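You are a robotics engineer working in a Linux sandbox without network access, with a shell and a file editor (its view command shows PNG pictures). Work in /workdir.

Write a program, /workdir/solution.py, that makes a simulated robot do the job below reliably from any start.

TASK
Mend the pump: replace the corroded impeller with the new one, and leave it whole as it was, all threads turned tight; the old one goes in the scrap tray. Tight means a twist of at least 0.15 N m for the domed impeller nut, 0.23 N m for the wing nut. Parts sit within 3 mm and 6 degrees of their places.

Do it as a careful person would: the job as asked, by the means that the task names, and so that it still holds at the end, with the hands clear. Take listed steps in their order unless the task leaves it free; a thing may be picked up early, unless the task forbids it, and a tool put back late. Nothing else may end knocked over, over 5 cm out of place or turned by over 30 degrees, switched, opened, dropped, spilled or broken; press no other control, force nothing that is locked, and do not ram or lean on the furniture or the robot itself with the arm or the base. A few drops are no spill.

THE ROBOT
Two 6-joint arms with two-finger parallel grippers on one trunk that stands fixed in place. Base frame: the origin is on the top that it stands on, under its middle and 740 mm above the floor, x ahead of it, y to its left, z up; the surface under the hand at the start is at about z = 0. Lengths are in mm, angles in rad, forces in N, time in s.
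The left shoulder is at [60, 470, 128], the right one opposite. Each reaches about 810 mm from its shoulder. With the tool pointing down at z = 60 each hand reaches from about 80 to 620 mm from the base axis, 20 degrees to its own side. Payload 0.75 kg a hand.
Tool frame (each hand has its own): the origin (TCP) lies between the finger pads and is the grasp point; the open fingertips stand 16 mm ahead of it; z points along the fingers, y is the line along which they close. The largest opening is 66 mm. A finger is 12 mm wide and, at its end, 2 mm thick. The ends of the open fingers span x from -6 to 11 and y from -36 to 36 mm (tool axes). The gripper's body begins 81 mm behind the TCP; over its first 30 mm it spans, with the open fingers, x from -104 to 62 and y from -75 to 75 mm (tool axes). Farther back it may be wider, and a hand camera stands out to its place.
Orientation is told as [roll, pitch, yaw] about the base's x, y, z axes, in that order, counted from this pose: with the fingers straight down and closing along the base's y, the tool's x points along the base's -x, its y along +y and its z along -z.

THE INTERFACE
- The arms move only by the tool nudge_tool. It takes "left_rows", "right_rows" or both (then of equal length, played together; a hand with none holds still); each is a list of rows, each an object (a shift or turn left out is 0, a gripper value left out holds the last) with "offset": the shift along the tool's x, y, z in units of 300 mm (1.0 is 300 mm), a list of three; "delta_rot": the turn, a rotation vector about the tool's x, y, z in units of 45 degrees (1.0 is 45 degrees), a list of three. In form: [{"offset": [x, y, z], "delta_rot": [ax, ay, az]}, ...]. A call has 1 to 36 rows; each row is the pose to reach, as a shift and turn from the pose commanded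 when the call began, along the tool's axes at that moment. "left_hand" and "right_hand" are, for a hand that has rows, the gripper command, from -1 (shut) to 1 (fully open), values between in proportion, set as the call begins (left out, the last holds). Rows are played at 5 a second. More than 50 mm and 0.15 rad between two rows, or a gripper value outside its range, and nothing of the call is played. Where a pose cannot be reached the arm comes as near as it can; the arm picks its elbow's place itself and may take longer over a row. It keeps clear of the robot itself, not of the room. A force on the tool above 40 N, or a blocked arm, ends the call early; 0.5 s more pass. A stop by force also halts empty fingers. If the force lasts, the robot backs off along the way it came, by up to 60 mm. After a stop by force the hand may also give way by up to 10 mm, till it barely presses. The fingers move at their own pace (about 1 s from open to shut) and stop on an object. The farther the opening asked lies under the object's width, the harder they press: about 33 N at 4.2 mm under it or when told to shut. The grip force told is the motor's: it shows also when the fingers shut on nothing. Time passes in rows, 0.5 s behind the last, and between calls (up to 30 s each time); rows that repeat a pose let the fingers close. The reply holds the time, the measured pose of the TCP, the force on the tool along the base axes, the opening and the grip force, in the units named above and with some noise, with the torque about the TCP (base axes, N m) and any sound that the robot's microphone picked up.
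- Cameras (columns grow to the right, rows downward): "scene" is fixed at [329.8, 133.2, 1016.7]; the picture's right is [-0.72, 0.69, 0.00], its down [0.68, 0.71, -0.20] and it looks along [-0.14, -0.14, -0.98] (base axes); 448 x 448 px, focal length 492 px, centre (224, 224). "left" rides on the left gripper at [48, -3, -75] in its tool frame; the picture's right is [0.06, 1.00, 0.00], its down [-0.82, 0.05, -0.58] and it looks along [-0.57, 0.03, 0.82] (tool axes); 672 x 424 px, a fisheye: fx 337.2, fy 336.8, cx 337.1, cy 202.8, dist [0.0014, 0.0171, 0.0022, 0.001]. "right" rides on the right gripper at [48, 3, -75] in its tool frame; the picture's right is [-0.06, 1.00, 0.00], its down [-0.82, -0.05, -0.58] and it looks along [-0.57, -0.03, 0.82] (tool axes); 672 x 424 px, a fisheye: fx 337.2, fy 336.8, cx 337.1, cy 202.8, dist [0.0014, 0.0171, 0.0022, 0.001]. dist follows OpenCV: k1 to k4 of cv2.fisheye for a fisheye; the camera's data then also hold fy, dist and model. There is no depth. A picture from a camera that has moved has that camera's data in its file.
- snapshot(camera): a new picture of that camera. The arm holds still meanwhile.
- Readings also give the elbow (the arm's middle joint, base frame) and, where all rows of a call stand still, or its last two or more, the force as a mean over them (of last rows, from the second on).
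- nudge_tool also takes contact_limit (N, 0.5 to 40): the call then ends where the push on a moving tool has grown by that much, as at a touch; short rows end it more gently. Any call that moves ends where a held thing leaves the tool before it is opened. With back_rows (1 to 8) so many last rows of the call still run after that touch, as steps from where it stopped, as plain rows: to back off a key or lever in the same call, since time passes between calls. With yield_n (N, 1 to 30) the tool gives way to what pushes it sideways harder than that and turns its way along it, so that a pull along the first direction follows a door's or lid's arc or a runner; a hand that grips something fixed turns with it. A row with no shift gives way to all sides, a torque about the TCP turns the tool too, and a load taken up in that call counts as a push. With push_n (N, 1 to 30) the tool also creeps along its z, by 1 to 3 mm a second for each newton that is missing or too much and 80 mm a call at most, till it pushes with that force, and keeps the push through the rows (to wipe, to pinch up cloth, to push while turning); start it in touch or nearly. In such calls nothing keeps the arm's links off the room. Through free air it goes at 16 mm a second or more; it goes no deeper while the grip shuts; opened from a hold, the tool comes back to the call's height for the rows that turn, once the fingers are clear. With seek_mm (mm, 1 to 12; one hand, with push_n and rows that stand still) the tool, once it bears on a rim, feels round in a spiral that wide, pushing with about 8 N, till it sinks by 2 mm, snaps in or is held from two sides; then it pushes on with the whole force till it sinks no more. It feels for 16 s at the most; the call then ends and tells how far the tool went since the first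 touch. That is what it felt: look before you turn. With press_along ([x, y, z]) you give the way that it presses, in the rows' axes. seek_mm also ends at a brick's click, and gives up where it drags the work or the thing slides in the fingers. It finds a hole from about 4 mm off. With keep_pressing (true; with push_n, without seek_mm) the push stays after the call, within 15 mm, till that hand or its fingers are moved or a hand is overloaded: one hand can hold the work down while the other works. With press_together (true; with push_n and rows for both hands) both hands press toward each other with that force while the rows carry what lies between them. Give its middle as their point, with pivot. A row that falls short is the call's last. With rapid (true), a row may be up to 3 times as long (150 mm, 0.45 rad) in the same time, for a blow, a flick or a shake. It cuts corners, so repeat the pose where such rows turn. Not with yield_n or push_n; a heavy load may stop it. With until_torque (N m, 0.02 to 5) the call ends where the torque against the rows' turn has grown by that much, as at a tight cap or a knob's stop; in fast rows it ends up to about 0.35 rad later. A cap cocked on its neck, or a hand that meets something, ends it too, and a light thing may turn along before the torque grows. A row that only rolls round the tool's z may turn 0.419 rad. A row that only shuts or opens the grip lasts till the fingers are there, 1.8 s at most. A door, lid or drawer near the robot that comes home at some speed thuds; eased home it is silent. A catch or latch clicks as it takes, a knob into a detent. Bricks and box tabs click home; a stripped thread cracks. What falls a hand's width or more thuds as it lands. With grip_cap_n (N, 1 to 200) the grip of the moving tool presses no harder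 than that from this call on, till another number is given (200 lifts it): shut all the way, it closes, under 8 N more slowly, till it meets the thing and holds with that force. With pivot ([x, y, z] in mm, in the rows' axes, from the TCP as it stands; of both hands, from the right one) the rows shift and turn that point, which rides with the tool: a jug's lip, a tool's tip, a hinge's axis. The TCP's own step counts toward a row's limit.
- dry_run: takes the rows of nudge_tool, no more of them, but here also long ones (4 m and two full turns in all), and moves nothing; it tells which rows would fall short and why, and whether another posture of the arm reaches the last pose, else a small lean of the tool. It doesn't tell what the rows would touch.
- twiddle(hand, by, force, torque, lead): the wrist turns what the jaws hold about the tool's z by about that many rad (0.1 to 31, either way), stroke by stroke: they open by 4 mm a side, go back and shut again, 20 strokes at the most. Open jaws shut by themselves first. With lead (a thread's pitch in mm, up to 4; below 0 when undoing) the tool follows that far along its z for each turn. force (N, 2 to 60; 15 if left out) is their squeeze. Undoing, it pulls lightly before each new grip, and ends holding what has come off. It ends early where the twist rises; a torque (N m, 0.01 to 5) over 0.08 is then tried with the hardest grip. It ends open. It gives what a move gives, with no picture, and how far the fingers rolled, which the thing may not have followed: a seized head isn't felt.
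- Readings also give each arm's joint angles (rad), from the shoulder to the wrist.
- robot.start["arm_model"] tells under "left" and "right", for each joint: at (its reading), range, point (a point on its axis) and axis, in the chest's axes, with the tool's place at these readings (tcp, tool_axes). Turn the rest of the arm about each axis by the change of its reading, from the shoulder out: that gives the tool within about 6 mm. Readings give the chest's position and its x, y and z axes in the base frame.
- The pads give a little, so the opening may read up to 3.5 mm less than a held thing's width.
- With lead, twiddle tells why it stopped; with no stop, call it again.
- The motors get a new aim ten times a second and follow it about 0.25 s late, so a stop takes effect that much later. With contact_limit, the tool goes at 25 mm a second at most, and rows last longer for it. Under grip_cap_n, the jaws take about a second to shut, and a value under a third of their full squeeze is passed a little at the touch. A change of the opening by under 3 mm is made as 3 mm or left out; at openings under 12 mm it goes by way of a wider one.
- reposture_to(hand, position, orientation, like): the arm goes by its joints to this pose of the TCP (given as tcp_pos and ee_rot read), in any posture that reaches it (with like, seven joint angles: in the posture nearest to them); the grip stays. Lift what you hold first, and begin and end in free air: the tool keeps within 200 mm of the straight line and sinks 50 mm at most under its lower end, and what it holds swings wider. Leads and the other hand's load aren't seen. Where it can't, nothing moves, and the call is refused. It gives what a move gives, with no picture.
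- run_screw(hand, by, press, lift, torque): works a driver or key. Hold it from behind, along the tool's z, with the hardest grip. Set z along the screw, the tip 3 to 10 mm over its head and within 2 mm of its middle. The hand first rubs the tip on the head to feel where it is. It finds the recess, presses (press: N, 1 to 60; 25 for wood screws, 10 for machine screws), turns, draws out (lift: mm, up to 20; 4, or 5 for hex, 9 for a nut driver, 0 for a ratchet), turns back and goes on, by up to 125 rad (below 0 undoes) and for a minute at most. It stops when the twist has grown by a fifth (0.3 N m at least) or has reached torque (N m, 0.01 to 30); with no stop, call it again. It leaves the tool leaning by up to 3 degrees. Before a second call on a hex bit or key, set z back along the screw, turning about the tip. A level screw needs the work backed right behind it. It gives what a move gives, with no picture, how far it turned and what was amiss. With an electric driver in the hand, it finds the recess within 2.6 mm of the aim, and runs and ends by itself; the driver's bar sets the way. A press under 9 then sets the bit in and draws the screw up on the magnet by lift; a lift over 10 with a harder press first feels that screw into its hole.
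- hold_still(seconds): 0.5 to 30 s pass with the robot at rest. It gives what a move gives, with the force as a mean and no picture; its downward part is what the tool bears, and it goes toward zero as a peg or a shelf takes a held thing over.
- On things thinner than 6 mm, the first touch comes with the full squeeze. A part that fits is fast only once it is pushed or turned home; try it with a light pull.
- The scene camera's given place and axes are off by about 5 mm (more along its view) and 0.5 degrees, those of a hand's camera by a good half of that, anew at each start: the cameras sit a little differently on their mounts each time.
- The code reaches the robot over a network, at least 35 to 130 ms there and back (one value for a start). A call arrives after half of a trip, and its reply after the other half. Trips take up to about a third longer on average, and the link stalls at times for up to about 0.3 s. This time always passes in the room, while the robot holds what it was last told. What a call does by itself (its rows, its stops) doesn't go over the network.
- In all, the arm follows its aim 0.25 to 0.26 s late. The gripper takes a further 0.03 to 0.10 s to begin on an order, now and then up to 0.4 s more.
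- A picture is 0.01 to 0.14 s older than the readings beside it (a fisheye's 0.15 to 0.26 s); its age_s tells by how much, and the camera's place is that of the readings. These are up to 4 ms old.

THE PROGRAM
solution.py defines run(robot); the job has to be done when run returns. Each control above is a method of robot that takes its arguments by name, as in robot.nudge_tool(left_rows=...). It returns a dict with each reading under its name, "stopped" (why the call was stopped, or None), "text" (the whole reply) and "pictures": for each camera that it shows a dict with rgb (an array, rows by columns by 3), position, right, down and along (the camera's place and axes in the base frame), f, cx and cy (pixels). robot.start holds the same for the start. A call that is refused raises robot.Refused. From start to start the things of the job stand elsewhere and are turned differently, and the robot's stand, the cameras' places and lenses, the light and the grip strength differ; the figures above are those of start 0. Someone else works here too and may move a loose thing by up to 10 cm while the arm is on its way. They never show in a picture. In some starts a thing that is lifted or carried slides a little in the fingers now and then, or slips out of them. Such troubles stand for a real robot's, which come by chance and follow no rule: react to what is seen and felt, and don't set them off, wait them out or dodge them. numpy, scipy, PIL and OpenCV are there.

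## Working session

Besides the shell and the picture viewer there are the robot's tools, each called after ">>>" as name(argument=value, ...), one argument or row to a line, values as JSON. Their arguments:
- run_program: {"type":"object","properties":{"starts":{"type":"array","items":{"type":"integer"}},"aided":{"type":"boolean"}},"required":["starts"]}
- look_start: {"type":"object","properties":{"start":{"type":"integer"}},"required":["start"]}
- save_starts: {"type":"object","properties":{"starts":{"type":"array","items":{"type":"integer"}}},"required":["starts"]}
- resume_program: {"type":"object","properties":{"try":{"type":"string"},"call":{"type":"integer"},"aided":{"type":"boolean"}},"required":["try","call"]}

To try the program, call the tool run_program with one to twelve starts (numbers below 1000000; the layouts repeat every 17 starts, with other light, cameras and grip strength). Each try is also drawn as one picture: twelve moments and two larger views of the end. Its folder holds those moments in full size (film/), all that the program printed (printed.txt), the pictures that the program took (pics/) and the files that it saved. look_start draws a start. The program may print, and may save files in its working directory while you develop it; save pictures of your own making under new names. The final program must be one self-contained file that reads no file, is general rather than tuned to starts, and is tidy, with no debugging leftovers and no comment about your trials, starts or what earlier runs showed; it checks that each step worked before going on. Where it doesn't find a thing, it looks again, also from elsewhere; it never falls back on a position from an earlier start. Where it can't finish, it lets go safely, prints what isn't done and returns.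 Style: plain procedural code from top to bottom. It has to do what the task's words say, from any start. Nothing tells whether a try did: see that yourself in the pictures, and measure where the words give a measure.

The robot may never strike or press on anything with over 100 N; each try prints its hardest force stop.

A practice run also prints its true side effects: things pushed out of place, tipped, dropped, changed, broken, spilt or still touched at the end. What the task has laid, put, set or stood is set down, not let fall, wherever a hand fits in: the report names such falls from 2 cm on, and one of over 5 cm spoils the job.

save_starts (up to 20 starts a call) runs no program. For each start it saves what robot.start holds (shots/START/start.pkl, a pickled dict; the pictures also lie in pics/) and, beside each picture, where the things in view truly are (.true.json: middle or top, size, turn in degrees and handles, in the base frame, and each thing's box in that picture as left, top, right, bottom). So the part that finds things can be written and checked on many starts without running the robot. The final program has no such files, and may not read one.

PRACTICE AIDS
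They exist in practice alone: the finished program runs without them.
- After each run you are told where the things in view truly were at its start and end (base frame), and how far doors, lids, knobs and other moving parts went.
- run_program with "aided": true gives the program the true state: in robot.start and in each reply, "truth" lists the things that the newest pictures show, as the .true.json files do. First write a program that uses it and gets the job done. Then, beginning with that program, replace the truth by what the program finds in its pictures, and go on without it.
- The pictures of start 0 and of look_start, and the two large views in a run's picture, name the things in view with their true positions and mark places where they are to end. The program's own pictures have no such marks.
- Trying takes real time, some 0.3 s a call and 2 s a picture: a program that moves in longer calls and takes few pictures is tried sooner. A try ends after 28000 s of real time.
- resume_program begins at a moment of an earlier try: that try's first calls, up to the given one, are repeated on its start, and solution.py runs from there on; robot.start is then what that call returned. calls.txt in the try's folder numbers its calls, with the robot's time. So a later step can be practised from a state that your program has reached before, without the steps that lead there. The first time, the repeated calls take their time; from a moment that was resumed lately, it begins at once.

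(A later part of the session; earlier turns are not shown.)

```bash
cd /workdir/dev; sed -n 340,700p core.py
```

```text
        pic.grain = cv2.GaussianBlur(np.dstack([a - c, 2 * b]) / (a + c + 30)[..., None], (0, 0), 1.2)
    M = in_view(pic, T, thing)
    if len(M) < 12:
        return []
    uv, n, _ = drawn(pic, T, M[::1 + len(M) // 200])
    grain = cv2.copyMakeBorder(pic.grain, reach, reach, reach, reach, cv2.BORDER_CONSTANT)
    size = 2 * reach + 1
    merit = np.zeros((size, size), np.float32)
    for (u, v), (a, b) in zip(np.round(uv).astype(int), n):
        merit += grain[v:v + size, u:u + size] @ np.float32([a * a - b * b, 2 * a * b]) / len(uv)
    out, middle = [], apply(T, thing.middle)
    for _ in range(keep):
        v, u = np.unravel_index(merit.argmax(), merit.shape)
        ray = sight(pic, project(pic, middle) + [u - reach, v - reach])[0]
        out.append((merit[v, u] * np.sqrt(len(M)), frame(ray * norm(middle) - middle) @ T))
        merit[max(v - 4, 0):v + 5, max(u - 4, 0):u + 5] = -1
    return out


def search(pic, guesses, thing, reach, spread, tries=4):
    """The best fit of a thing near any of the guessed poses (in the camera's axes)."""
    found = sorted((m for T in guesses for m in best_shifts(pic, T, thing, reach, 2)), key=lambda m: -m[0])
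    fits = [refine(pic, T, thing, spread, (4, 3, 2, 1.5, 1, 1, 1)) for _, T in found[:tries]]
    return max(fits, key=lambda f: f.merit, default=SimpleNamespace(T=guesses[0], score=0.0, count=0, merit=0.0))


# ---------------------------------------------------------------- the arms
# S.x holds, for each arm, six joint offsets, two sags and six errors of the camera's mount; then the pump's x, y and yaw.

def forward(hand, q):
    """The tool's pose at these joint angles, and its Jacobian."""
    arm = S.arms[hand]
    T, axes = S.chest, []
    for axis, point, turn in zip(arm.axes, arm.points, q - arm.at):
        axes.append((T[:3, :3] @ axis, apply(T, point)))
        T = T @ twist(np.r_[0, 0, 0, axis * turn], point)
    T = T @ arm.tool
    a, p = np.array(axes).transpose(1, 0, 2)
    return T, np.hstack([np.cross(a, T[:3, 3] - p), a]).T


def read_joints(hand):
    """Joint angles from the pose reading, which is finer than the joints' own."""
    goal = read_pose(hand)
    q = np.array(S.now[hand + '_joint angles'])[JOINTS]
    weights = np.array([1, 1, 1, 100, 100, 100])
    for _ in range(3):
        T, J = forward(hand, q)
        J = J * weights[:, None]
        q = q + np.linalg.solve(J.T @ J + 100 * np.eye(6), J.T @ (gap(T, goal) * weights))
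    return q


def read_pose(hand):
    return frame(S.now[hand + '_tcp_pos'], Rotation.from_euler('xyz', S.now[hand + '_ee_rot']).as_matrix() @ DOWN)


def true_pose(hand, q, x):
    """The tool's pose and Jacobian at these readings, with the joints' offsets and sag."""
    own = x[14 * HANDS.index(hand):]
    q = q + own[:6]
    lever = forward(hand, q)[1][2, 1:3] / 400
    return forward(hand, q + np.r_[0, own[6:8] * lever, 0, 0, 0])


def mount(hand, x):
    return twist(x[14 * HANDS.index(hand) + 8:][:6], S.arms[hand].mount[:3, 3]) @ S.arms[hand].mount


def camera_pose(pic, x):
    read = pic.told @ inv(S.arms[pic.hand].mount)
    return true_pose(pic.hand, pic.q, x)[0] @ inv(forward(pic.hand, pic.q)[0]) @ read @ mount(pic.hand, x)


def tool(hand):
    return true_pose(hand, S.arms[hand].q, S.x)[0]


def pump_pose(x=None):
    x = S.x if x is None else x
    return upright([x[28], x[29], 0], x[30])


def foresee(expect, c):
    """How the pose expect(x) changes with the calibration, as twists about c."""
    T = expect(S.x)
    back = inv(T)
    steps = np.diag(np.where(np.diag(S.P) > 0.1, 1e-2, 1e-4))
    return T, np.array([untwist(back @ expect(S.x + e), c) / e.sum() for e in steps]).T


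def learn(expect, fit, c, slack):
    """Take a fitted pose into the calibration (an iterated Kalman step)."""
    noise = inv(fit.info + np.diag([1e-3] * 3 + [1.0] * 3)) + np.diag(np.square(slack))
    before = S.x
    for _ in range(2):
        T, H = foresee(expect, c)
        gain = S.P @ H.T @ inv(H @ S.P @ H.T + noise)
        S.x = before + gain @ (untwist(inv(T) @ fit.T, c) + H @ (S.x - before))
    S.P = S.P - gain @ H @ S.P


def solve_arm(hand, goal, q):
    """The readings at which the tool truly stands at the goal, going on from q; None if out of reach."""
    for _ in range(25):
        T, J = true_pose(hand, q, S.x)
        miss = gap(T, goal)
        if norm(miss[:3]) < 0.02 and norm(miss[3:]) < 1e-4:
            limits = S.arms[hand].limits
            return q if ((q > limits[:, 0] + 0.04) & (q < limits[:, 1] - 0.04)).all() and q[2] > 0.2 else None
        step = np.linalg.lstsq(J, miss, rcond=None)[0]
        q = q + step * min(1, 0.4 / np.abs(step).max())
    return None


def call(control, **arguments):
    reply = getattr(S.robot, control)(**arguments)
    S.now.update(reply)
    for hand in HANDS:
        S.arms[hand].q = read_joints(hand)
    return reply


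def as_row(T):
    return {'offset': (T[:3, 3] / 300).tolist(), 'delta_rot': (rotvec(T[:3, :3]) / (PI / 4)).tolist()}


def nudge(hand, rows, opening=None, **options):
    if opening is not None:
        options[hand + '_hand'] = float(np.clip(opening / 33 - 1, -1, 1))
    reply = call('nudge_tool', **{hand + '_rows': rows}, **options)
    stopped = reply['stopped'] or next((key for key in reply if 'out of reach' in key), None)
    if stopped:
        lose_aim(hand)
    part = load(hand)
    if part and reply[hand + '_width'] < 6:
        part.T, part.hand, part.lost = where(part), None, True
        raise Mishap(f'the {part.name} slipped out of the fingers')
    if stopped:
        raise Mishap(stopped)
    return reply


def send(hand, aims, **options):
    """Command these joint angles in turn, with rows put in where a step would be too long."""
    arm = S.arms[hand]
    steps = [arm.aim]
    for aim in aims:
        step = gap(forward(hand, steps[-1])[0], forward(hand, aim)[0])
        steps += list(np.linspace(steps[-1], aim, int(max(norm(step[:3]) / 45, norm(step[3:]) / 0.14)) + 2)[1:])
    for i in range(1, len(steps), 36):
        back = inv(forward(hand, arm.aim)[0])
        reply = nudge(hand, [as_row(back @ forward(hand, aim)[0]) for aim in steps[i:i + 36]], **options)
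        arm.aim = steps[i:i + 36][-1]
    return reply


def play(hand, path, free=True, **options):
    """Lead the joints through a path, each commanded ahead by its droop and friction, and learn these from where they end."""
    arm = S.arms[hand]
    start, last, aims, side = arm.q, arm.q, [arm.aim], np.zeros(6)
    for point in path:
        going = np.abs(point - last) > 0.0007
        side, last = np.where(going, np.sign(point - last), side), np.where(going, point, last)
        aims.append(np.where(going, point + arm.lead[:, 0] + side * arm.lead[:, 1], aims[-1]))
    reply = send(hand, aims[1:], **options)
    if free and norm(forward(hand, arm.q)[1][:3] @ (arm.aim - arm.q - arm.lead[:, 0])) > 25:
        if norm(reply[hand + '_wrist_force']) < 10:
            lose_aim(hand)
        raise Mishap(f'the {hand} hand does not get where it is sent')
    arm.doubt[:, 0, 0] += 3e-4 ** 2 + (0.008 * np.abs(arm.q - start)[:5].max()) ** 2
    for j in np.flatnonzero(side) if free else []:
        H = np.array([1, side[j]])
        gain = arm.doubt[j] @ H / (H @ arm.doubt[j] @ H + 1.3e-3 ** 2)
        arm.lead[j] += gain * (arm.aim[j] - arm.q[j] - H @ arm.lead[j])
        arm.doubt[j] -= np.outer(gain, H @ arm.doubt[j])
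    arm.lead[:, 1] = np.clip(arm.lead[:, 1], 0.3 * FRICTION, 1.8 * FRICTION)
    return reply


def relax(hand, rows=1, **options):
    """Command the pose that the hand has, so that it presses on nothing."""
    arm = S.arms[hand]
    return send(hand, [arm.q + arm.lead[:, 0]] * rows, **options)


def lose_aim(hand):
    """After a stop the commanded pose is known only roughly."""
    arm = S.arms[hand]
    arm.aim = arm.q + arm.lead[:, 0]
    arm.doubt[:, 0, 0] += 0.01 ** 2


def route(hand, goal, step, start=None, q=None):
    """Joint angles along the straight way to the goal, rolling whichever way the wrist allows; None if there is none."""
    start = tool(hand) if start is None else start
    q = S.arms[hand].q if q is None else q
    D = start[:3, :3].T @ goal[:3, :3]
    roll = np.arctan2(D[1, 0] - D[0, 1], D[0, 0] + D[1, 1])
    tip = rotvec(D @ rot([0, 0, -roll]))
    shift = goal[:3, 3] - start[:3, 3]
    for roll in (roll, roll - np.copysign(2 * PI, roll)):
        n = int(max(norm(shift) / step, np.hypot(norm(tip), roll) / 0.11)) + 1
        path = [q]
        for s in np.arange(1, n + 1) / n:
            between = frame(start[:3, 3] + s * shift, start[:3, :3] @ rot(s * tip) @ rot([0, 0, s * roll]))
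            path.append(solve_arm(hand, between, path[-1]))
            if path[-1] is None:
                break
        else:
            return path[1:]
    return None


def move(hand, goal, step=30.0, **options):
    """Go straight to the goal."""
    path = route(hand, goal, step)
    if path is None:
        raise Mishap(f'the {hand} arm cannot reach {goal[:3, 3].round()}')
    return play(hand, path + path[-1:] * (2 if len(path) > 1 else 1), **options)


def trim(hand, goal, deep, point=(0, 0, 15)):
    """Correct until a point of the tool is over its goal, and within `deep` of its height. The fine part falls to few joints, as each one sticks."""
    arm = S.arms[hand]
    for slack in (0, 0, 0.1, 0.2, 0.4, 0.6, 0.8):
        T, J = true_pose(hand, arm.q, S.x)
        miss, low = apply(goal, point) - apply(T, point), deep + 1.5 * slack
        if norm(miss[:2]) > 3.5 or abs(miss[2]) > 5 or norm(gap(T, goal)[3:]) > 0.03:
            move(hand, goal, 8)
        elif norm(miss[:2]) > 0.6 + slack or abs(miss[2]) > low:
            joints = [3, 4, 1][:2 + int(abs(miss[2]) > low)]
            swing = (J[:3] + np.cross(J[3:].T, T[:3, :3] @ point).T)[:len(joints), joints]
            step = np.zeros(6)
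            step[joints] = np.linalg.solve(swing.T @ swing + 100 * np.eye(len(joints)), swing.T @ miss[:len(joints)])
            play(hand, [arm.q + 0.8 * step] * 2)
        else:
            return


def spin(hand):
    """Which way the last joint turns when the tool rolls forward."""
    T, J = forward(hand, S.arms[hand].q)
    return np.sign(J[3:, 5] @ T[:3, 2])


def roll(hand, angle, pitch=0.0, step=0.39, wait=0, about=0.0, **options):
    """Roll the tool about a line `about` mm along its x, following a thread of this pitch; a positive angle screws in."""
    arm = S.arms[hand]
    n = int(abs(angle) / step) + 1
    turned = lambda a: twist(np.array([0, 0, a * pitch / (2 * PI), 0, 0, a]), np.array([about, 0, 0]))
    rows = [{'offset': (turned(a)[:3, 3] / 300).tolist(), 'delta_rot': [0, 0, a * 4 / PI]} for a in np.arange(1, n + 1) * angle / n]
    reply = nudge(hand, [{}] * wait + rows, **options)
    goal = forward(hand, arm.aim)[0] @ turned(angle)
    arm.aim = arm.aim + [0, 0, 0, 0, 0, spin(hand) * angle]
    for _ in range(2):
        T, J = forward(hand, arm.aim)
        arm.aim = arm.aim + np.linalg.solve(J, gap(T, goal))
    return reply


def wake(robot):
    S.robot, S.now, S.arms = robot, dict(robot.start), {}
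    S.chest = frame(np.round(S.now['chest position']), squared(np.array(S.now['chest axes']).T))
    for hand in HANDS:
        model = S.now['arm_model'][hand]
        axes, points, at, limits = (np.array(model[k], float)[JOINTS] for k in ('axis', 'point', 'at', 'range'))
        S.arms[hand] = SimpleNamespace(axes=axes / norm(axes, axis=1)[:, None], points=points, at=at, limits=limits,
                                       q=at, aim=at, lead=np.c_[np.zeros(6), FRICTION],
                                       doubt=np.array([np.diag([0.01, 0.3 * f]) ** 2 for f in FRICTION]),
                                       tool=frame(model['tcp'], squared(np.array(model['tool_axes']).T)),
                                       mount=inv(read_pose(hand)) @ picture(S.now['pictures'][hand]).told)
        S.arms[hand].q = S.arms[hand].aim = read_joints(hand)
    S.x, S.dice = np.zeros(31), np.random.default_rng(0)
    S.P = np.diag(np.square(2 * [0.015, 0.015, 0.02, 0.05, 0.05, 0.06, 0.01, 0.01, 2.5, 2.5, 2.5, 0.005, 0.005, 0.005] + [30, 30, 0.2]))


def calibrate_mount(pic):
    """Find how the camera sits on the hand from the outline of the open fingers."""
    fingers = finger_edges(pic.width)
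    pic.blocks = []
    fit = search(pic, [frame([0, 0, dz]) @ inv(pic.mount) for dz in (-4, 0, 4)], fingers, 22, [3, 3, 3, 0.006, 0.006, 0.006])
    if fit.score > 0.6:
        learn(lambda x: inv(mount(pic.hand, x)), fit, fingers.middle, [0.1, 0.1, 0.1, 0.002, 0.002, 0.002])
    return fit.score > 0.6


# ---------------------------------------------------------------- the parts
# The pump's frame: origin on the bench under the shaft, x along the studs, y toward the outlet.

STUD = 58.0
BOLTS = [(a * 55, b * 50.2) for a in (-1, 1) for b in (-1, 1)]
MOTOR = shape([loop(corners(-66.5, 66.5, -61.7, 61.7), z, 24) for z in (0, 6)] + [lozenge(85)[::2]]
              + [loop(arc(c, 6.8, 0, 6, -PI / 6, 11 * PI / 6)[:, :2], 12.2, 2) for c in BOLTS],
              [prism(corners(-66.5, 66.5, -61.7, 61.7), -5, 6, -0.3), drum(O, 44, 6, 85), prism(lozenge(0)[::4], 85, 96),
               prism(corners(-19, 19, -61, -40), 28, 72)], middle=(0, 0, 125))
CASING = shape([lozenge(28.7), arc(O, 17.6, 56.5, 50), arc(O, 13.9, 56.5, 44), loop(corners(-3.1, 3.1, -43.6, -30), 29.8, 4)],
               [prism(lozenge(0)[::4], 0, 6), prism(lozenge(0)[::4], 25.5, 28.7), drum(O, 42, 0, 28.7), drum(O, 17.6, 28, 56.5),
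                prism(corners(-10, 10, 40, 66), 5, 25), drum((STUD, 0), 9, 0, 31), drum((-STUD, 0), 9, 0, 31)],
               [(0, 0, 17.6, 31, 55)], (0, 0, 40))
WING_HUB = shape([arc(O, 8.4, 10.0, 24)], [drum(O, 8.5, 0, 10), prism(corners(-17, 17, -2, 2), 4, 22)], middle=(0, 0, 10))
STUDS = [(STUD, 0), (-STUD, 0)]
FLANGE = shape([lozenge(96, 41.6, 10.8), arc(O, 41.3, 96, 80), arc(O, 35.45, 97.6, 80)] + [arc(c, 2.9, 138.1, 12) for c in STUDS],
               [drum(c, 4, 96, 137.3, -0.3) for c in STUDS], [(*c, 4, 98, 137) for c in STUDS])
SHAFT = shape([arc(O, 13.6, 107.2, 30), arc(O, 6.1, 125.7, 20), arc(O, 2.9, 137.5, 12)],
              [drum(O, 6.1, 96, 125.7, -0.3), drum(O, 4, 96, 136.7, -0.3)], [(0, 0, 6.1, 108, 124.7), (0, 0, 4, 127.7, 136.5)])
EAR = [(5.8, 10.0), (12.3, 21.9), (16.8, 20.7), (16.7, 12.3), (10.9, 4.2)]
WING_NUT = shape([arc(O, r, z, n) for r, n in ((8.3, 40), (4.2, 24)) for z in (0, 10)]
                 + [repeated(chain([(x, y, z) for x, z in EAR], 7), 2) for y in (-1.65, 1.65)]
                 + [repeated(line((x, -1.65, z), (x, 1.65, z), 3), 2) for x, z in EAR[1:4]],
                 [drum(O, 8.3, 0, 10, -0.3)] + [solid([(s * x, y, z) for x, z in EAR for y in (-1.65, 1.65)], -0.3) for s in (-1, 1)],
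                 [(0, 0, 8.3, 0, 10)], (0, 0, 10))
DOMED_NUT = shape([arc(O, 10.0, 0, 40), arc(O, 4.2, 0, 44), arc(O, 10.1, 12.8, 40), arc(O, 8.6, 16.6, 40), arc(O, 8, 19, 4)],
                  [drum(O, 10.1, 0, 12.8, -0.3), drum(O, 8.6, 12, 16.6, -0.3)], [(0, 0, 10.1, 0, 12.8)], (0, 0, 10))
VANE = np.array([(12.0, 0.25, 10.3), (16.55, 4.35, 10.3), (19.45, 11.85, 10.3), (18.05, 19.6, 10.3)])
KEYWAY = chain([(6, 3, 20.3), (8.4, 3, 20.3), (8.4, -3, 20.3), (6, -3, 20.3)], 4)
BORE = np.vstack([KEYWAY, arc(O, 6.7, 20.3, 24, 0.46, 2 * PI - 0.46)])
IMPELLER = shape([arc(O, 27.55, 3, 70), arc(O, 27.55, 0, 70), arc(O, 11.2, 20.3, 44), BORE, BORE * [1, 1, 0, 1, 1, 1]]
                 + [repeated(chain(VANE, 4) + s * np.pad(np.cross(chain(VANE, 4)[:, 3:], [0, 0, 1.2]), ((0, 0), (0, 3))), 6) for s in (-1, 1)],
                 [drum(O, 11.2, 0, 20.3, -0.3), drum(O, 27.55, 0, 3, -0.3)], [(0, 0, 11.2, 10, 20)], (0, 0, 10))
```

```bash
cd /workdir/dev; sed -n 1,380p main.py
```

```text
KEYED_BORE = shape([KEYWAY, BORE], middle=(0, 0, 20))
TRAY = shape([loop(corners(-75, 75, -65, 65), z, 18) for z in (0, 32)] + [loop(corners(-72, 72, -62, 62), z, 18) for z in (4, 32)],
             [prism(corners(*c), 0, 32) for c in ((-75, 75, -65, -62), (-75, 75, 62, 65), (-75, -72, -65, 65), (72, 75, -65, 65))]
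             + [prism(corners(-75, 75, -65, 65), -3, 4)], middle=(0, 0, 16))
MARK = np.array([(x, y, 29.8) for x in (-1, 0, 1) for y in (-40, -37, -34)])
PITCH = 1.25
THREAD = 12 * PI
STUD_TOP = 138.0
PAD = 13.5


def bulk(*posts):
    """Points on the flanks and tops of upright posts (x, y, radius, height), to keep clear of."""
    rings = []
    for x, y, r, top in posts:
        rings += [((x, y), r, z) for z in np.linspace(0, top, int(top / 15) + 2)] + [((x, y), s, top) for s in np.arange(r, 0, -12)]
    return np.vstack([arc(c, r, z, int(r / 1.6) + 4)[:, :3] for c, r, z in rings])


def grid(x0, x1, y0, y1, step=10):
    x, y = np.mgrid[x0:x1:step, y0:y1:step]
    return np.dstack([x, y, 0 * x]).astype(float)


MOTOR_BULK = np.vstack([bulk((0, 0, 46, 97), (0, -48, 21, 73), *[(*c, 7, 12) for c in BOLTS]), lozenge(96)[::3, :3], lozenge(85)[::3, :3],
                        grid(-66, 67, -61, 62, 11).reshape(-1, 3) + [0, 0, 6]]
                       + [line((x, 0, 96), (x, 0, STUD_TOP + 3), 8)[:, :3] for x in (-STUD - 4, 0, STUD + 4)])


def grasp(pinch, ahead=0.0, yaw=0.0, tilt=0.0, deep=0.0):
    """The tool's pose in the frame of a part that it pinches so high above its foot, so far ahead along the tool's x and so much deeper than its pads."""
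    return frame([0, 0, pinch], rot([0, 0, yaw]) @ DOWN @ rot([0, tilt, 0])) @ frame([-ahead, 0, deep - PAD])


def holds(pinch, ahead, width, yaws, tilts, cost=0.0, deep=0.0):
    return [SimpleNamespace(T=grasp(pinch, ahead, yaw, tilt, deep), width=width, leeway=2.5, cost=cost + abs(tilt)) for yaw in yaws for tilt in tilts]


def list_things():
    """What is known of each thing: `rests` are the ways it can lie, `tips` the leans from which it rocks upright,
    `period` is the turn after which it looks alike and `faint` the least score of a good fit."""
    def thing(name, seat=None, mounted=True, rests=(frame(),), tips=(0.2,), faint=0.45, **kind):
        return SimpleNamespace(name=name, seat=seat, mounted=mounted, rests=rests, tips=tips, faint=faint,
                               T=None, hand=None, held=None, lost=False, left=0.0, turn=0.0, **kind)
    any_way, along, across, rolls = np.arange(24) * PI / 12, (0, PI), (-PI / 2, PI / 2), (0, -0.2, 0.2, -0.38, 0.38)
    slight, steep, all_round = (0, -0.2, 0.2, -0.36, 0.36), (-0.5, 0.5, -0.65, 0.65, -0.76, 0.76, -0.89), np.arange(-21, 21) * 0.15
    wing = dict(shape=WING_NUT, colour='brass', area=330, bulk=bulk((0, 0, 17, 22)), room=42, period=PI, threaded=True, pinch=5.5, width=15.7, opening=42,
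                holds=holds(5.5, 0, 15.7, along, [0]) + holds(7, 3, 15.7, along, all_round, 3)
                + holds(16, 3, 33, np.add.outer(across, rolls).ravel(), all_round, 5, 2.6) + holds(15, 3, 33, across, all_round, 7, -1),
                rests=[frame(R=rot([a, 0, 0]) @ rot([0, 0, b])) for a, b in [(0, 0)] + [(PI / 2, b) for b in rolls] + [(2.1, 0), (PI, 0)]], tips=(0.15, 0.3, 0.45))
    impeller = dict(shape=IMPELLER, area=2200, bulk=bulk((0, 0, 28, 10), (0, 0, 11, 20)), room=48, period=PI / 3, threaded=False, pinch=17.0, opening=42,
                    holds=holds(17, 3, 22.3, any_way, slight + steep) + holds(5, 3, 55, any_way[::2], PI + np.array(slight + steep), 3),
                    rests=[frame(), frame(R=DOWN)])
    S.wings = [thing('wing nut', (x, 0, 127), **wing) for x, _ in STUDS]
    S.casing = thing('casing', (0, 0, 96), shape=CASING, colour='blue', area=8000, room=82, period=PI, threaded=False,
                     bulk=bulk((0, 0, 44, 29), (0, 0, 18, 57), (0, 55, 12, 25), *[(*c, 12, 31) for c in STUDS]), pinch=37.5, opening=55,
                     holds=holds(37.5, 2.5, 35.3, across, slight[:3]) + holds(37.5, 2.5, 35.3, along, slight[:3], 0.5) + holds(44, 3, 35.3, any_way[::2], slight + steep, 3))
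    S.dome = thing('domed nut', (0, 0, 127), shape=DOMED_NUT, colour='steel', area=380, bulk=bulk((0, 0, 10, 19)), room=42, period=0.1,
                   threaded=True, pinch=6.3, width=18.6, opening=35, faint=0.38, tips=(0.15, 0.3, 0.45),
                   holds=holds(6.3, 0, 18.6, any_way, [0]) + holds(7.5, 3, 18.6, any_way[::2], all_round, 3, 1.0),
                   rests=[frame(R=rot([a, 0, 0])) for a in (0, PI / 2, PI)])
    S.old = thing('corroded impeller', (0, 0, 107), colour='green', faint=0.33, **impeller)
    S.new = thing('new impeller', (0, 0, 107), False, colour='brass', faint=0.4, tips=(0.3, 0.7, 1.0, 1.15, 1.27), **impeller)
    S.tray = thing('scrap tray', None, False, shape=TRAY, colour='red', area=17000, room=110, period=PI,
                   bulk=np.vstack([TRAY.edges[:, :3], bulk((0, 0, 50, 4))]))
    S.things = [*S.wings, S.casing, S.dome, S.old, S.new, S.tray]
    S.clutter, S.wood, S.main = np.zeros((0, 3)), {}, None


def load(hand):
    return next((part for part in S.things if part.hand == hand), None)


def seat(part, above=0.0):
    return pump_pose() @ frame(np.add(part.seat, [0, 0, above]))


def where(part):
    """A thing's pose: in a hand, on the pump (a nut has `left` radians to go to its seat) or where it was last seen."""
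    if part.hand:
        return tool(part.hand) @ part.held
    return swung(seat(part, np.clip(part.left, 0, THREAD) * PITCH / (2 * PI)), part.turn) if part.mounted else part.T


def pump_shape():
    """The pump as it now stands."""
    pieces = [(MOTOR, frame())]
    if S.casing.mounted:
        pieces += [(CASING, frame(S.casing.seat))] + [(WING_HUB, inv(pump_pose()) @ where(nut)) for nut in S.wings if nut.mounted]
    else:
        pieces += [(FLANGE, frame())] + [(SHAFT, frame())] * (not S.old.mounted and not S.new.mounted)
    return joined(*pieces)


# ---------------------------------------------------------------- seeing

def look_up(pic, image, P):
    """The image's values where the picture shows the points P, and which of them it shows."""
    C = apply(inv(pic.pose), P)
    uv = project(pic, C)
    shown = in_picture(pic, uv) & (C[:, 2] > 0) & ~hidden(C, np.zeros(3), pic.blocks)
    u, v = np.where(shown[:, None], uv, 0).round().astype(int).T
    return image[v, u], shown


def tints(pic):
    """Red over green, green over blue, and brightness, as logarithms."""
    if pic.tints is None:
        red, green, blue = cv2.split(np.log(cv2.GaussianBlur(pic.rgb.astype(np.float32), (0, 0), 1.2) + 6))
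        pic.tints = np.dstack([red - green, green - blue, green])
    return pic.tints


def learn_wood(pics):
    """The bench's tint in each camera, from which all colours are counted."""
    for camera in {pic.hand for pic in pics}:
        samples = [look_up(pic, tints(pic), grid(40, 280, -380, 380).reshape(-1, 3)) for pic in pics if pic.hand == camera]
        S.wood[camera] = np.median(np.vstack([values[shown] for values, shown in samples]), 0)


def coloured(pic, colour):
    red, yellow, light = cv2.split(tints(pic) - S.wood[pic.hand])
    masks = {'blue': red + yellow < -0.6, 'red': (red > 0.1) & (red - yellow > 0.3), 'brass': (yellow > 0.22) & (red < 0.35) | (pic.rgb[..., 0] > 250),
             'green': (red < -0.16) & (yellow > -0.2), 'grey': (red + yellow < -0.14) & (red + yellow > -0.6)}
    masks['steel'] = masks['grey'] & (light > -0.55)
    return (masks[colour] if colour in masks else ~np.any([*masks.values(), light < -1.4], 0)).astype(np.uint8)


def blobs(pic, colour, area, z):
    """Where patches of this colour and of about this area lie, if they are at the height z."""
    mask = coloured(pic, colour)
    v, u = np.mgrid[0:mask.shape[0]:4, 0:mask.shape[1]:4]
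    ground = apply(inv(pic.pose), on_level(pic, np.c_[u.ravel(), v.ravel()] + 1.5, 0))
    mask = mask * cv2.resize(np.uint8(~hidden(ground, np.zeros(3), pic.blocks).reshape(u.shape)), mask.shape[::-1], interpolation=cv2.INTER_NEAREST)
    _, _, stats, middles = cv2.connectedComponentsWithStats(cv2.morphologyEx(mask, cv2.MORPH_CLOSE, np.ones((3, 3))))
    P = on_level(pic, middles, z)
    size = stats[:, 4] * (norm(P - pic.pose[:3, 3], axis=1) / pic.f[0]) ** 2 / area
    return P[(size > 0.3) & (size < 2.2) & (stats[:, 4] > 40) & (np.abs(P[:, 0] - 150) < 400) & (np.abs(P[:, 1]) < 560)]


def fit_near(pic, thing, poses, reach, spread, tries=4):
    """The best fit of a shape near any of these poses, with its own pose in the base frame."""
    fit = search(pic, [inv(pic.pose) @ T for T in poses], thing, reach, spread, tries)
    fit.pose = pic.pose @ fit.T
    return fit


def middle(thing):
    return apply(where(thing), thing.shape.middle)


def settled(T, thing):
    """The pose T, tipped about the thing's middle into the way that it lies on a flat top, unless it leans on something."""
    if thing is S.dome and abs(T[2, 2]) < 0.98:
        T = T @ upright([0, 0, 0], np.arctan2(-T[2, 0], T[2, 1]))
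    ups = [a * rest[2, :3] for rest in thing.rests for a in ([1, 1, 1], [-1, -1, 1])]
    tip = np.cross(max(ups, key=lambda up: up @ T[2, :3]), T[2, :3])
    return T @ twist(np.r_[0, 0, 0, tip], thing.shape.middle) if norm(tip) < 0.12 or in_the_open(thing, T) else T


def in_the_open(thing, T):
    """Whether a thing at T has nothing near it to lean on."""
    return not S.main or cKDTree(obstacles(thing)[:, :2]).query(apply(T, thing.bulk)[:, :2])[0].min() > 8


def lying_at(thing, p, step):
    """All ways in which a thing can lie with its middle at the point p."""
    poses = [swung(rest, a) for rest in thing.rests for a in np.arange(0, thing.period if abs(rest[2, 2]) > 0.9 else 2 * PI, step)]
    return [frame(p - apply(T, thing.shape.middle)) @ T for T in poses]


def see_pump(pic, hints=()):
    """Fit the pump in a hand's picture and learn from it how that arm and the pump stand to each other."""
    own, blocks = 14 * HANDS.index(pic.hand), pic.blocks
    S.P[own:own + 8, own:own + 8] += 6e-4 ** 2 * np.eye(8)
    thing, slack = pump_shape(), np.array([0.5, 0.5, 0.4, 0.003, 0.003, 0.003])
    expect = lambda x: inv(camera_pose(pic, x)) @ pump_pose(x)
    T, H = foresee(expect, thing.middle)
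    spread = H @ S.P @ H.T + np.diag(np.square(2 * slack))
    doubt = np.sqrt(np.diag(spread))
    reach = int(np.clip(3 * doubt[:3].max() * pic.f[0] / norm(apply(T, thing.middle)), 12, 70))
    draws = S.dice.multivariate_normal(np.zeros(6), spread, int(np.clip(2000 * doubt[3:].max() - 20, 0, 90)))
    fit = search(pic, [T, *hints] + [T @ twist(x, thing.middle) for x in draws], thing, reach, spread, 2 + len(draws) // 10)
    miss = untwist(inv(T) @ fit.T, thing.middle)
    if fit.score < 0.45 + 0.001 * len(draws) or fit.count < 60 or miss @ np.linalg.solve(spread, miss) > 40:
        return False
    learn(expect, fit, thing.middle, slack)
    place_camera(pic)
    pic.blocks = blocks
    return True


def marked_side(pics, T):
    """The casing's pose T or its half turn, whichever has the yellow mark in the right place."""
    yellow = []
    poses = T, T @ upright([0, 0, 0], PI)
    for pose in poses:
        samples = [look_up(pic, tints(pic)[..., 1], apply(pose, MARK)) for pic in pics]
        yellow.append(max([values[shown].mean() for values, shown in samples if shown.any()], default=-0.1))
    return poses[np.argmax(yellow)]


def keyed_side(pic, T):
    """Of the six poses in which the impeller's vanes look alike, the one that puts the keyway where the picture has it."""
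    poses = [T @ upright([0, 0, 0], k * PI / 3) for k in range(6)]
    scores = [refine(pic, inv(pic.pose) @ pose, KEYED_BORE, [0.2] * 3 + [0.005] * 3, (1, 1)).score for pose in poses]
    return poses[np.argmax(scores)] if max(scores) > scores[0] + 0.1 else T


def fit_pump_at(pic, p):
    """The best fit of the pump near the point p, with the camera's own place and tilt still in doubt."""
    thing, spread = pump_shape(), [15, 15, 15, 0.1, 0.1, 0.1]
    fit = fit_near(pic, thing, [upright([*p[:2], 0], a) for a in np.arange(0, PI, 0.2)], 30, spread)
    for size in (1, 0.6, 0.4):
        draws = S.dice.normal(0, size, (40, 6)) * [0, 0, 18, 0.07, 0.07, 0.05]
        poses = [fit.pose @ upright([0, 0, 0], k * PI) @ twist(x, thing.middle) for k, x in enumerate(draws)]
        fit = max(fit, fit_near(pic, thing, poses, 16, spread, 5), key=lambda f: f.merit)
    return fit


def find_pump(pics):
    """Find the pump in the hands' pictures; whether both hands have seen it."""
    fits = sorted(((fit_pump_at(pic, p), pic) for pic in pics for p in blobs(pic, 'blue', 10000, 105)), key=lambda f: -f[0].merit)
    if not fits or fits[0][0].score < 0.48:
        return False
    S.x[28:31] = *apply(fits[0][0].pose, [0, 0, 110])[:2], heading(fits[0][0].pose)
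    seen = [pic for fit, pic in fits if see_pump(pic, [fit.T @ upright([0, 0, 0], PI * round((heading(fit.pose) - S.x[30]) / PI))])]
    for pic in pics:
        place_camera(pic)
    S.x[30] = heading(marked_side(seen, seat(S.casing)))
    return {pic.hand for pic in seen} == set(HANDS)


def shows(pic, colour, P):
    """The share of the points P that have this colour, of those that the picture shows; and those that have not."""
    has, shown = look_up(pic, coloured(pic, colour), P)
    return (has[shown].sum() + 1) / (shown.sum() + 1), P[shown & (has == 0)]


def contrast(pic, thing, T):
    """How much more of the thing's colour the picture has inside its outline at T than in a ring round it."""
    centre = apply(T, thing.shape.middle)
    spokes = apply(T, thing.shape.edges[::3, :3]) - centre
    ring = arc(O, 1.25 * norm(spokes, axis=1).max(), 0, 30)[:, :3] @ np.linalg.svd([centre - pic.pose[:3, 3]])[2][::-1]
    return shows(pic, thing.colour, centre + 0.7 * spokes)[0] - shows(pic, thing.colour, centre + ring)[0]


def without_others(pic, thing):
    """The picture with the other known things of this colour blocked out."""
    view = SimpleNamespace(**vars(pic))
    for other in S.things:
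        if other is not thing and other.colour == thing.colour and not other.lost and not other.hand and where(other) is not None:
            fit = fit_near(pic, other.shape, [where(other)], 15, [4, 4, 3, 0.02, 0.02, 0.1], 1)
            T, margin = (fit.T, 1.0) if fit.score > other.faint and fit.count > 90 else (inv(pic.pose) @ where(other), 4.0)
            view.blocks = view.blocks + [solid(apply(T, other.shape.edges[::3, :3]), margin)]
    return view


def fit_loose(pic, thing, poses, reach, shift, any_lean):
    """Fit a loose thing near these poses, leaving out what the pump hides; with `any_lean`, however it may lean on its neighbours."""
    view = SimpleNamespace(**vars(pic))
    if norm(poses[0][:2, 3] - pump_pose()[:2, 3]) > 12:
        view.blocks = pic.blocks + moved_solids(inv(pic.pose) @ pump_pose(), pump_shape().solids)
    fit = fit_near(view, thing.shape, poses, reach, [shift, shift, 3, 0.025, 0.025, 0.1], 3 + 2 * len(thing.rests))
    for size in (0.25, 0.5, 0.25, 0.12) if any_lean and not in_the_open(thing, fit.pose) else ():
        draws = S.dice.normal(0, 1, (max(80, len(poses)), 6)) * [2, 2, 4, size, size, size]
        poses = [poses[k % len(poses)] @ twist(x, thing.shape.middle) for k, x in enumerate(draws)]
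        other = fit_near(view, thing.shape, poses, reach, [5, 5, 5, 0.2, 0.2, 0.2], 10)
        fit = other if other.merit > fit.merit + 2 else fit
        poses = [fit.pose]
    fit.score += min(0.3 * (contrast(view, thing, fit.pose) - 0.6), 0.08)
    fit.merit = (fit.score - 0.25) * fit.count
    return fit


def find(thing, pics, ruled_out=(), near=None, within=np.inf):
    """Find a thing on the bench or on top of the pump by its colour and outline, so far at most from the point `near`."""
    barred = cKDTree(np.vstack([S.clutter[S.clutter[:, 2] > 90], S.robot_bulk[S.robot_bulk[:, 2] < 40]])[:, :2])
    best, most = None, -np.inf
    for pic in pics:
        pic = without_others(pic, thing)
        for top in (0,) if thing.T is None else (0, 100, 112, 126):
            for p in blobs(pic, thing.colour, thing.area, top + thing.shape.middle[2]):
                away = 0 if near is None else norm(p[:2] - near[:2])
                possible = norm(p[:2] - pump_pose()[:2, 3]) < 70 if top else barred.query(p[:2])[0] > 9
                if possible and away < within and sum(norm(p - q) < 20 for q in ruled_out) < 2:
                    fit = fit_loose(pic, thing, lying_at(thing, p, 0.22), int(0.3 * thing.room), 8, False)
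                    if fit.score > thing.faint - 0.08 and fit.count > 40 and fit.merit - 0.05 * away > most:
                        best, most = fit, fit.merit - 0.05 * away
    if best:
        thing.T = settled(best.pose, thing)
    return best is not None


def see_loose(pic, thing, wide=False):
    """Fit a thing near where it is thought to lie; with `wide`, whichever way it lies."""
    pic = without_others(pic, thing)
    fit = fit_loose(pic, thing, [thing.T], 24, 4, False)
    if wide:
        other = fit_loose(pic, thing, lying_at(thing, middle(thing), 0.18), 40, 4, True)
        fit = other if other.merit > fit.merit + 5 or fit.score < thing.faint else fit
    if fit.score < thing.faint or fit.count < 50:
        return False
    thing.T = settled(keyed_side(pic, fit.pose) if thing is S.new else fit.pose, thing)
    if wide and thing is S.casing:
        thing.T = marked_side([pic], thing.T)
    return True


def look(hand):
    """A picture from a hand, which also shows anew how its load sits in the fingers."""
    pic, part = snapshot(hand), load(hand)
    if part:
        slides = [twist(np.array([0, 0, dz, 0, a, 0]), np.array([3, 0, PAD])) for dz in (0, 4) for a in (-0.3, -0.12, 0, 0.12, 0.3)]
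        fits = [fit_near(pic, part.shape, [pic.tool @ part.held], 12, [2, 2, 2, 0.02, 0.02, 0.06], 2),
                fit_near(pic, part.shape, [pic.tool @ slide @ part.held for slide in slides], 30, [4, 4, 4, 0.1, 0.1, 0.1], 5)]
        for fit in sorted(fits, key=lambda f: -f.merit - 8 * (f is fits[0])):
            held = inv(pic.tool) @ fit.pose
            if fit.score > part.faint and abs(held[1, 2]) < 0.1 and abs(apply(held, [0, 0, part.pinch])[1]) < 2.5:
                part.held = inv(pic.tool) @ keyed_side(pic, fit.pose) if part is S.new else held
                break
        pic.blocks += moved_solids(inv(pic.mount) @ part.held, part.shape.solids)
    return pic


# ---------------------------------------------------------------- room to move

def shoulder(hand):
    return apply(S.chest, S.arms[hand].points[1])


def bearing(hand, p):
    d = p[:2] - shoulder(hand)[:2]
    return np.arctan2(d[1], d[0])


def posture(hand, T):
    """How much of the arm's length a pose of the tool takes, and how far it bends the wrist."""
    arm = S.arms[hand]
    upper, fore = norm(arm.points[2] - arm.points[1]), norm(arm.points[4] - arm.points[2])
    d = apply(T @ inv(arm.tool), arm.points[4]) - shoulder(hand)
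    slope = np.arcsin(d[2] / norm(d)) - np.arccos(np.clip((fore ** 2 + d @ d - upper ** 2) / (2 * fore * norm(d)), -1, 1))
    return norm(d) / (upper + fore), np.arccos(np.r_[d[:2] / norm(d[:2]) * np.cos(slope), np.sin(slope)] @ T[:3, 2])


def robot_bulk():
    """The trunk's foot and leaning mast, and the feet of the arms."""
    mast = [arc((-15 - 0.322 * (z - 137), 0), 22, z, 12)[:, :3] for z in range(137, 480, 15)]
    feet = [(*shoulder(hand)[:2], r, top) for hand in HANDS for r, top in ((105, 30), (60, 170))]
    return np.vstack([bulk((0, 0, 45, 110), (-5, 0, 30, 140), *feet), *mast])


def map_bench(pics):
    """Note what else stands on the bench: where no picture shows it bare. The wider a thing's foot, the taller it is taken to be."""
    cells = grid(-300, 560, -520, 521)
    taken = np.ones(cells.shape[:2], bool)
    for pic in pics:
        bare, shown = look_up(pic, cv2.erode(coloured(pic, 'bare'), np.ones((5, 5))), cells.reshape(-1, 3))
        taken &= ~(shown & (bare > 0)).reshape(taken.shape)
    S.clutter = np.zeros((0, 3))
    taken &= cKDTree(obstacles()[:, :2]).query(cells[..., :2])[0] > 22
    taken = cv2.morphologyEx(cv2.morphologyEx(np.uint8(taken), cv2.MORPH_OPEN, np.ones((3, 3))), cv2.MORPH_CLOSE, np.ones((7, 7)))
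    cells[..., 2] = np.minimum(15 + 19 * cv2.distanceTransform(taken, cv2.DIST_L2, 3), 270)
    S.clutter = cells[taken > 0]


def obstacles(*leave_out, pump=True):
    placed = [apply(where(thing), thing.bulk) for thing in S.things
              if thing not in leave_out and not thing.hand and not thing.lost and (pump or not thing.mounted)]
    return np.vstack([S.robot_bulk, S.clutter, *placed] + ([apply(pump_pose(), MOTOR_BULK)] if pump else []))


def hand_boxes(opening, between):
    """The hand as boxes (x, y either way and z, each from and to); the fingers leave a gap of `between`."""
    side, inner = opening / 2, max(between / 2, 0)
    return np.array([[-4.5, 10.3, inner, side + 6, 8, 16.3], [-8.5, 12.5, inner, side + 10.5, -3, 8], [-17, 18, inner, side + 20, -28, -3],
                     [-24, 21, 0, side + 31, -78, -28], [-30, 32, 0, 76, -100, -78],
                     [-118, -30, 0, 28, -140, -88], [32, 64, 0, 10, -100, -70], [-35, 35, 0, 35, -230, -100]])
```

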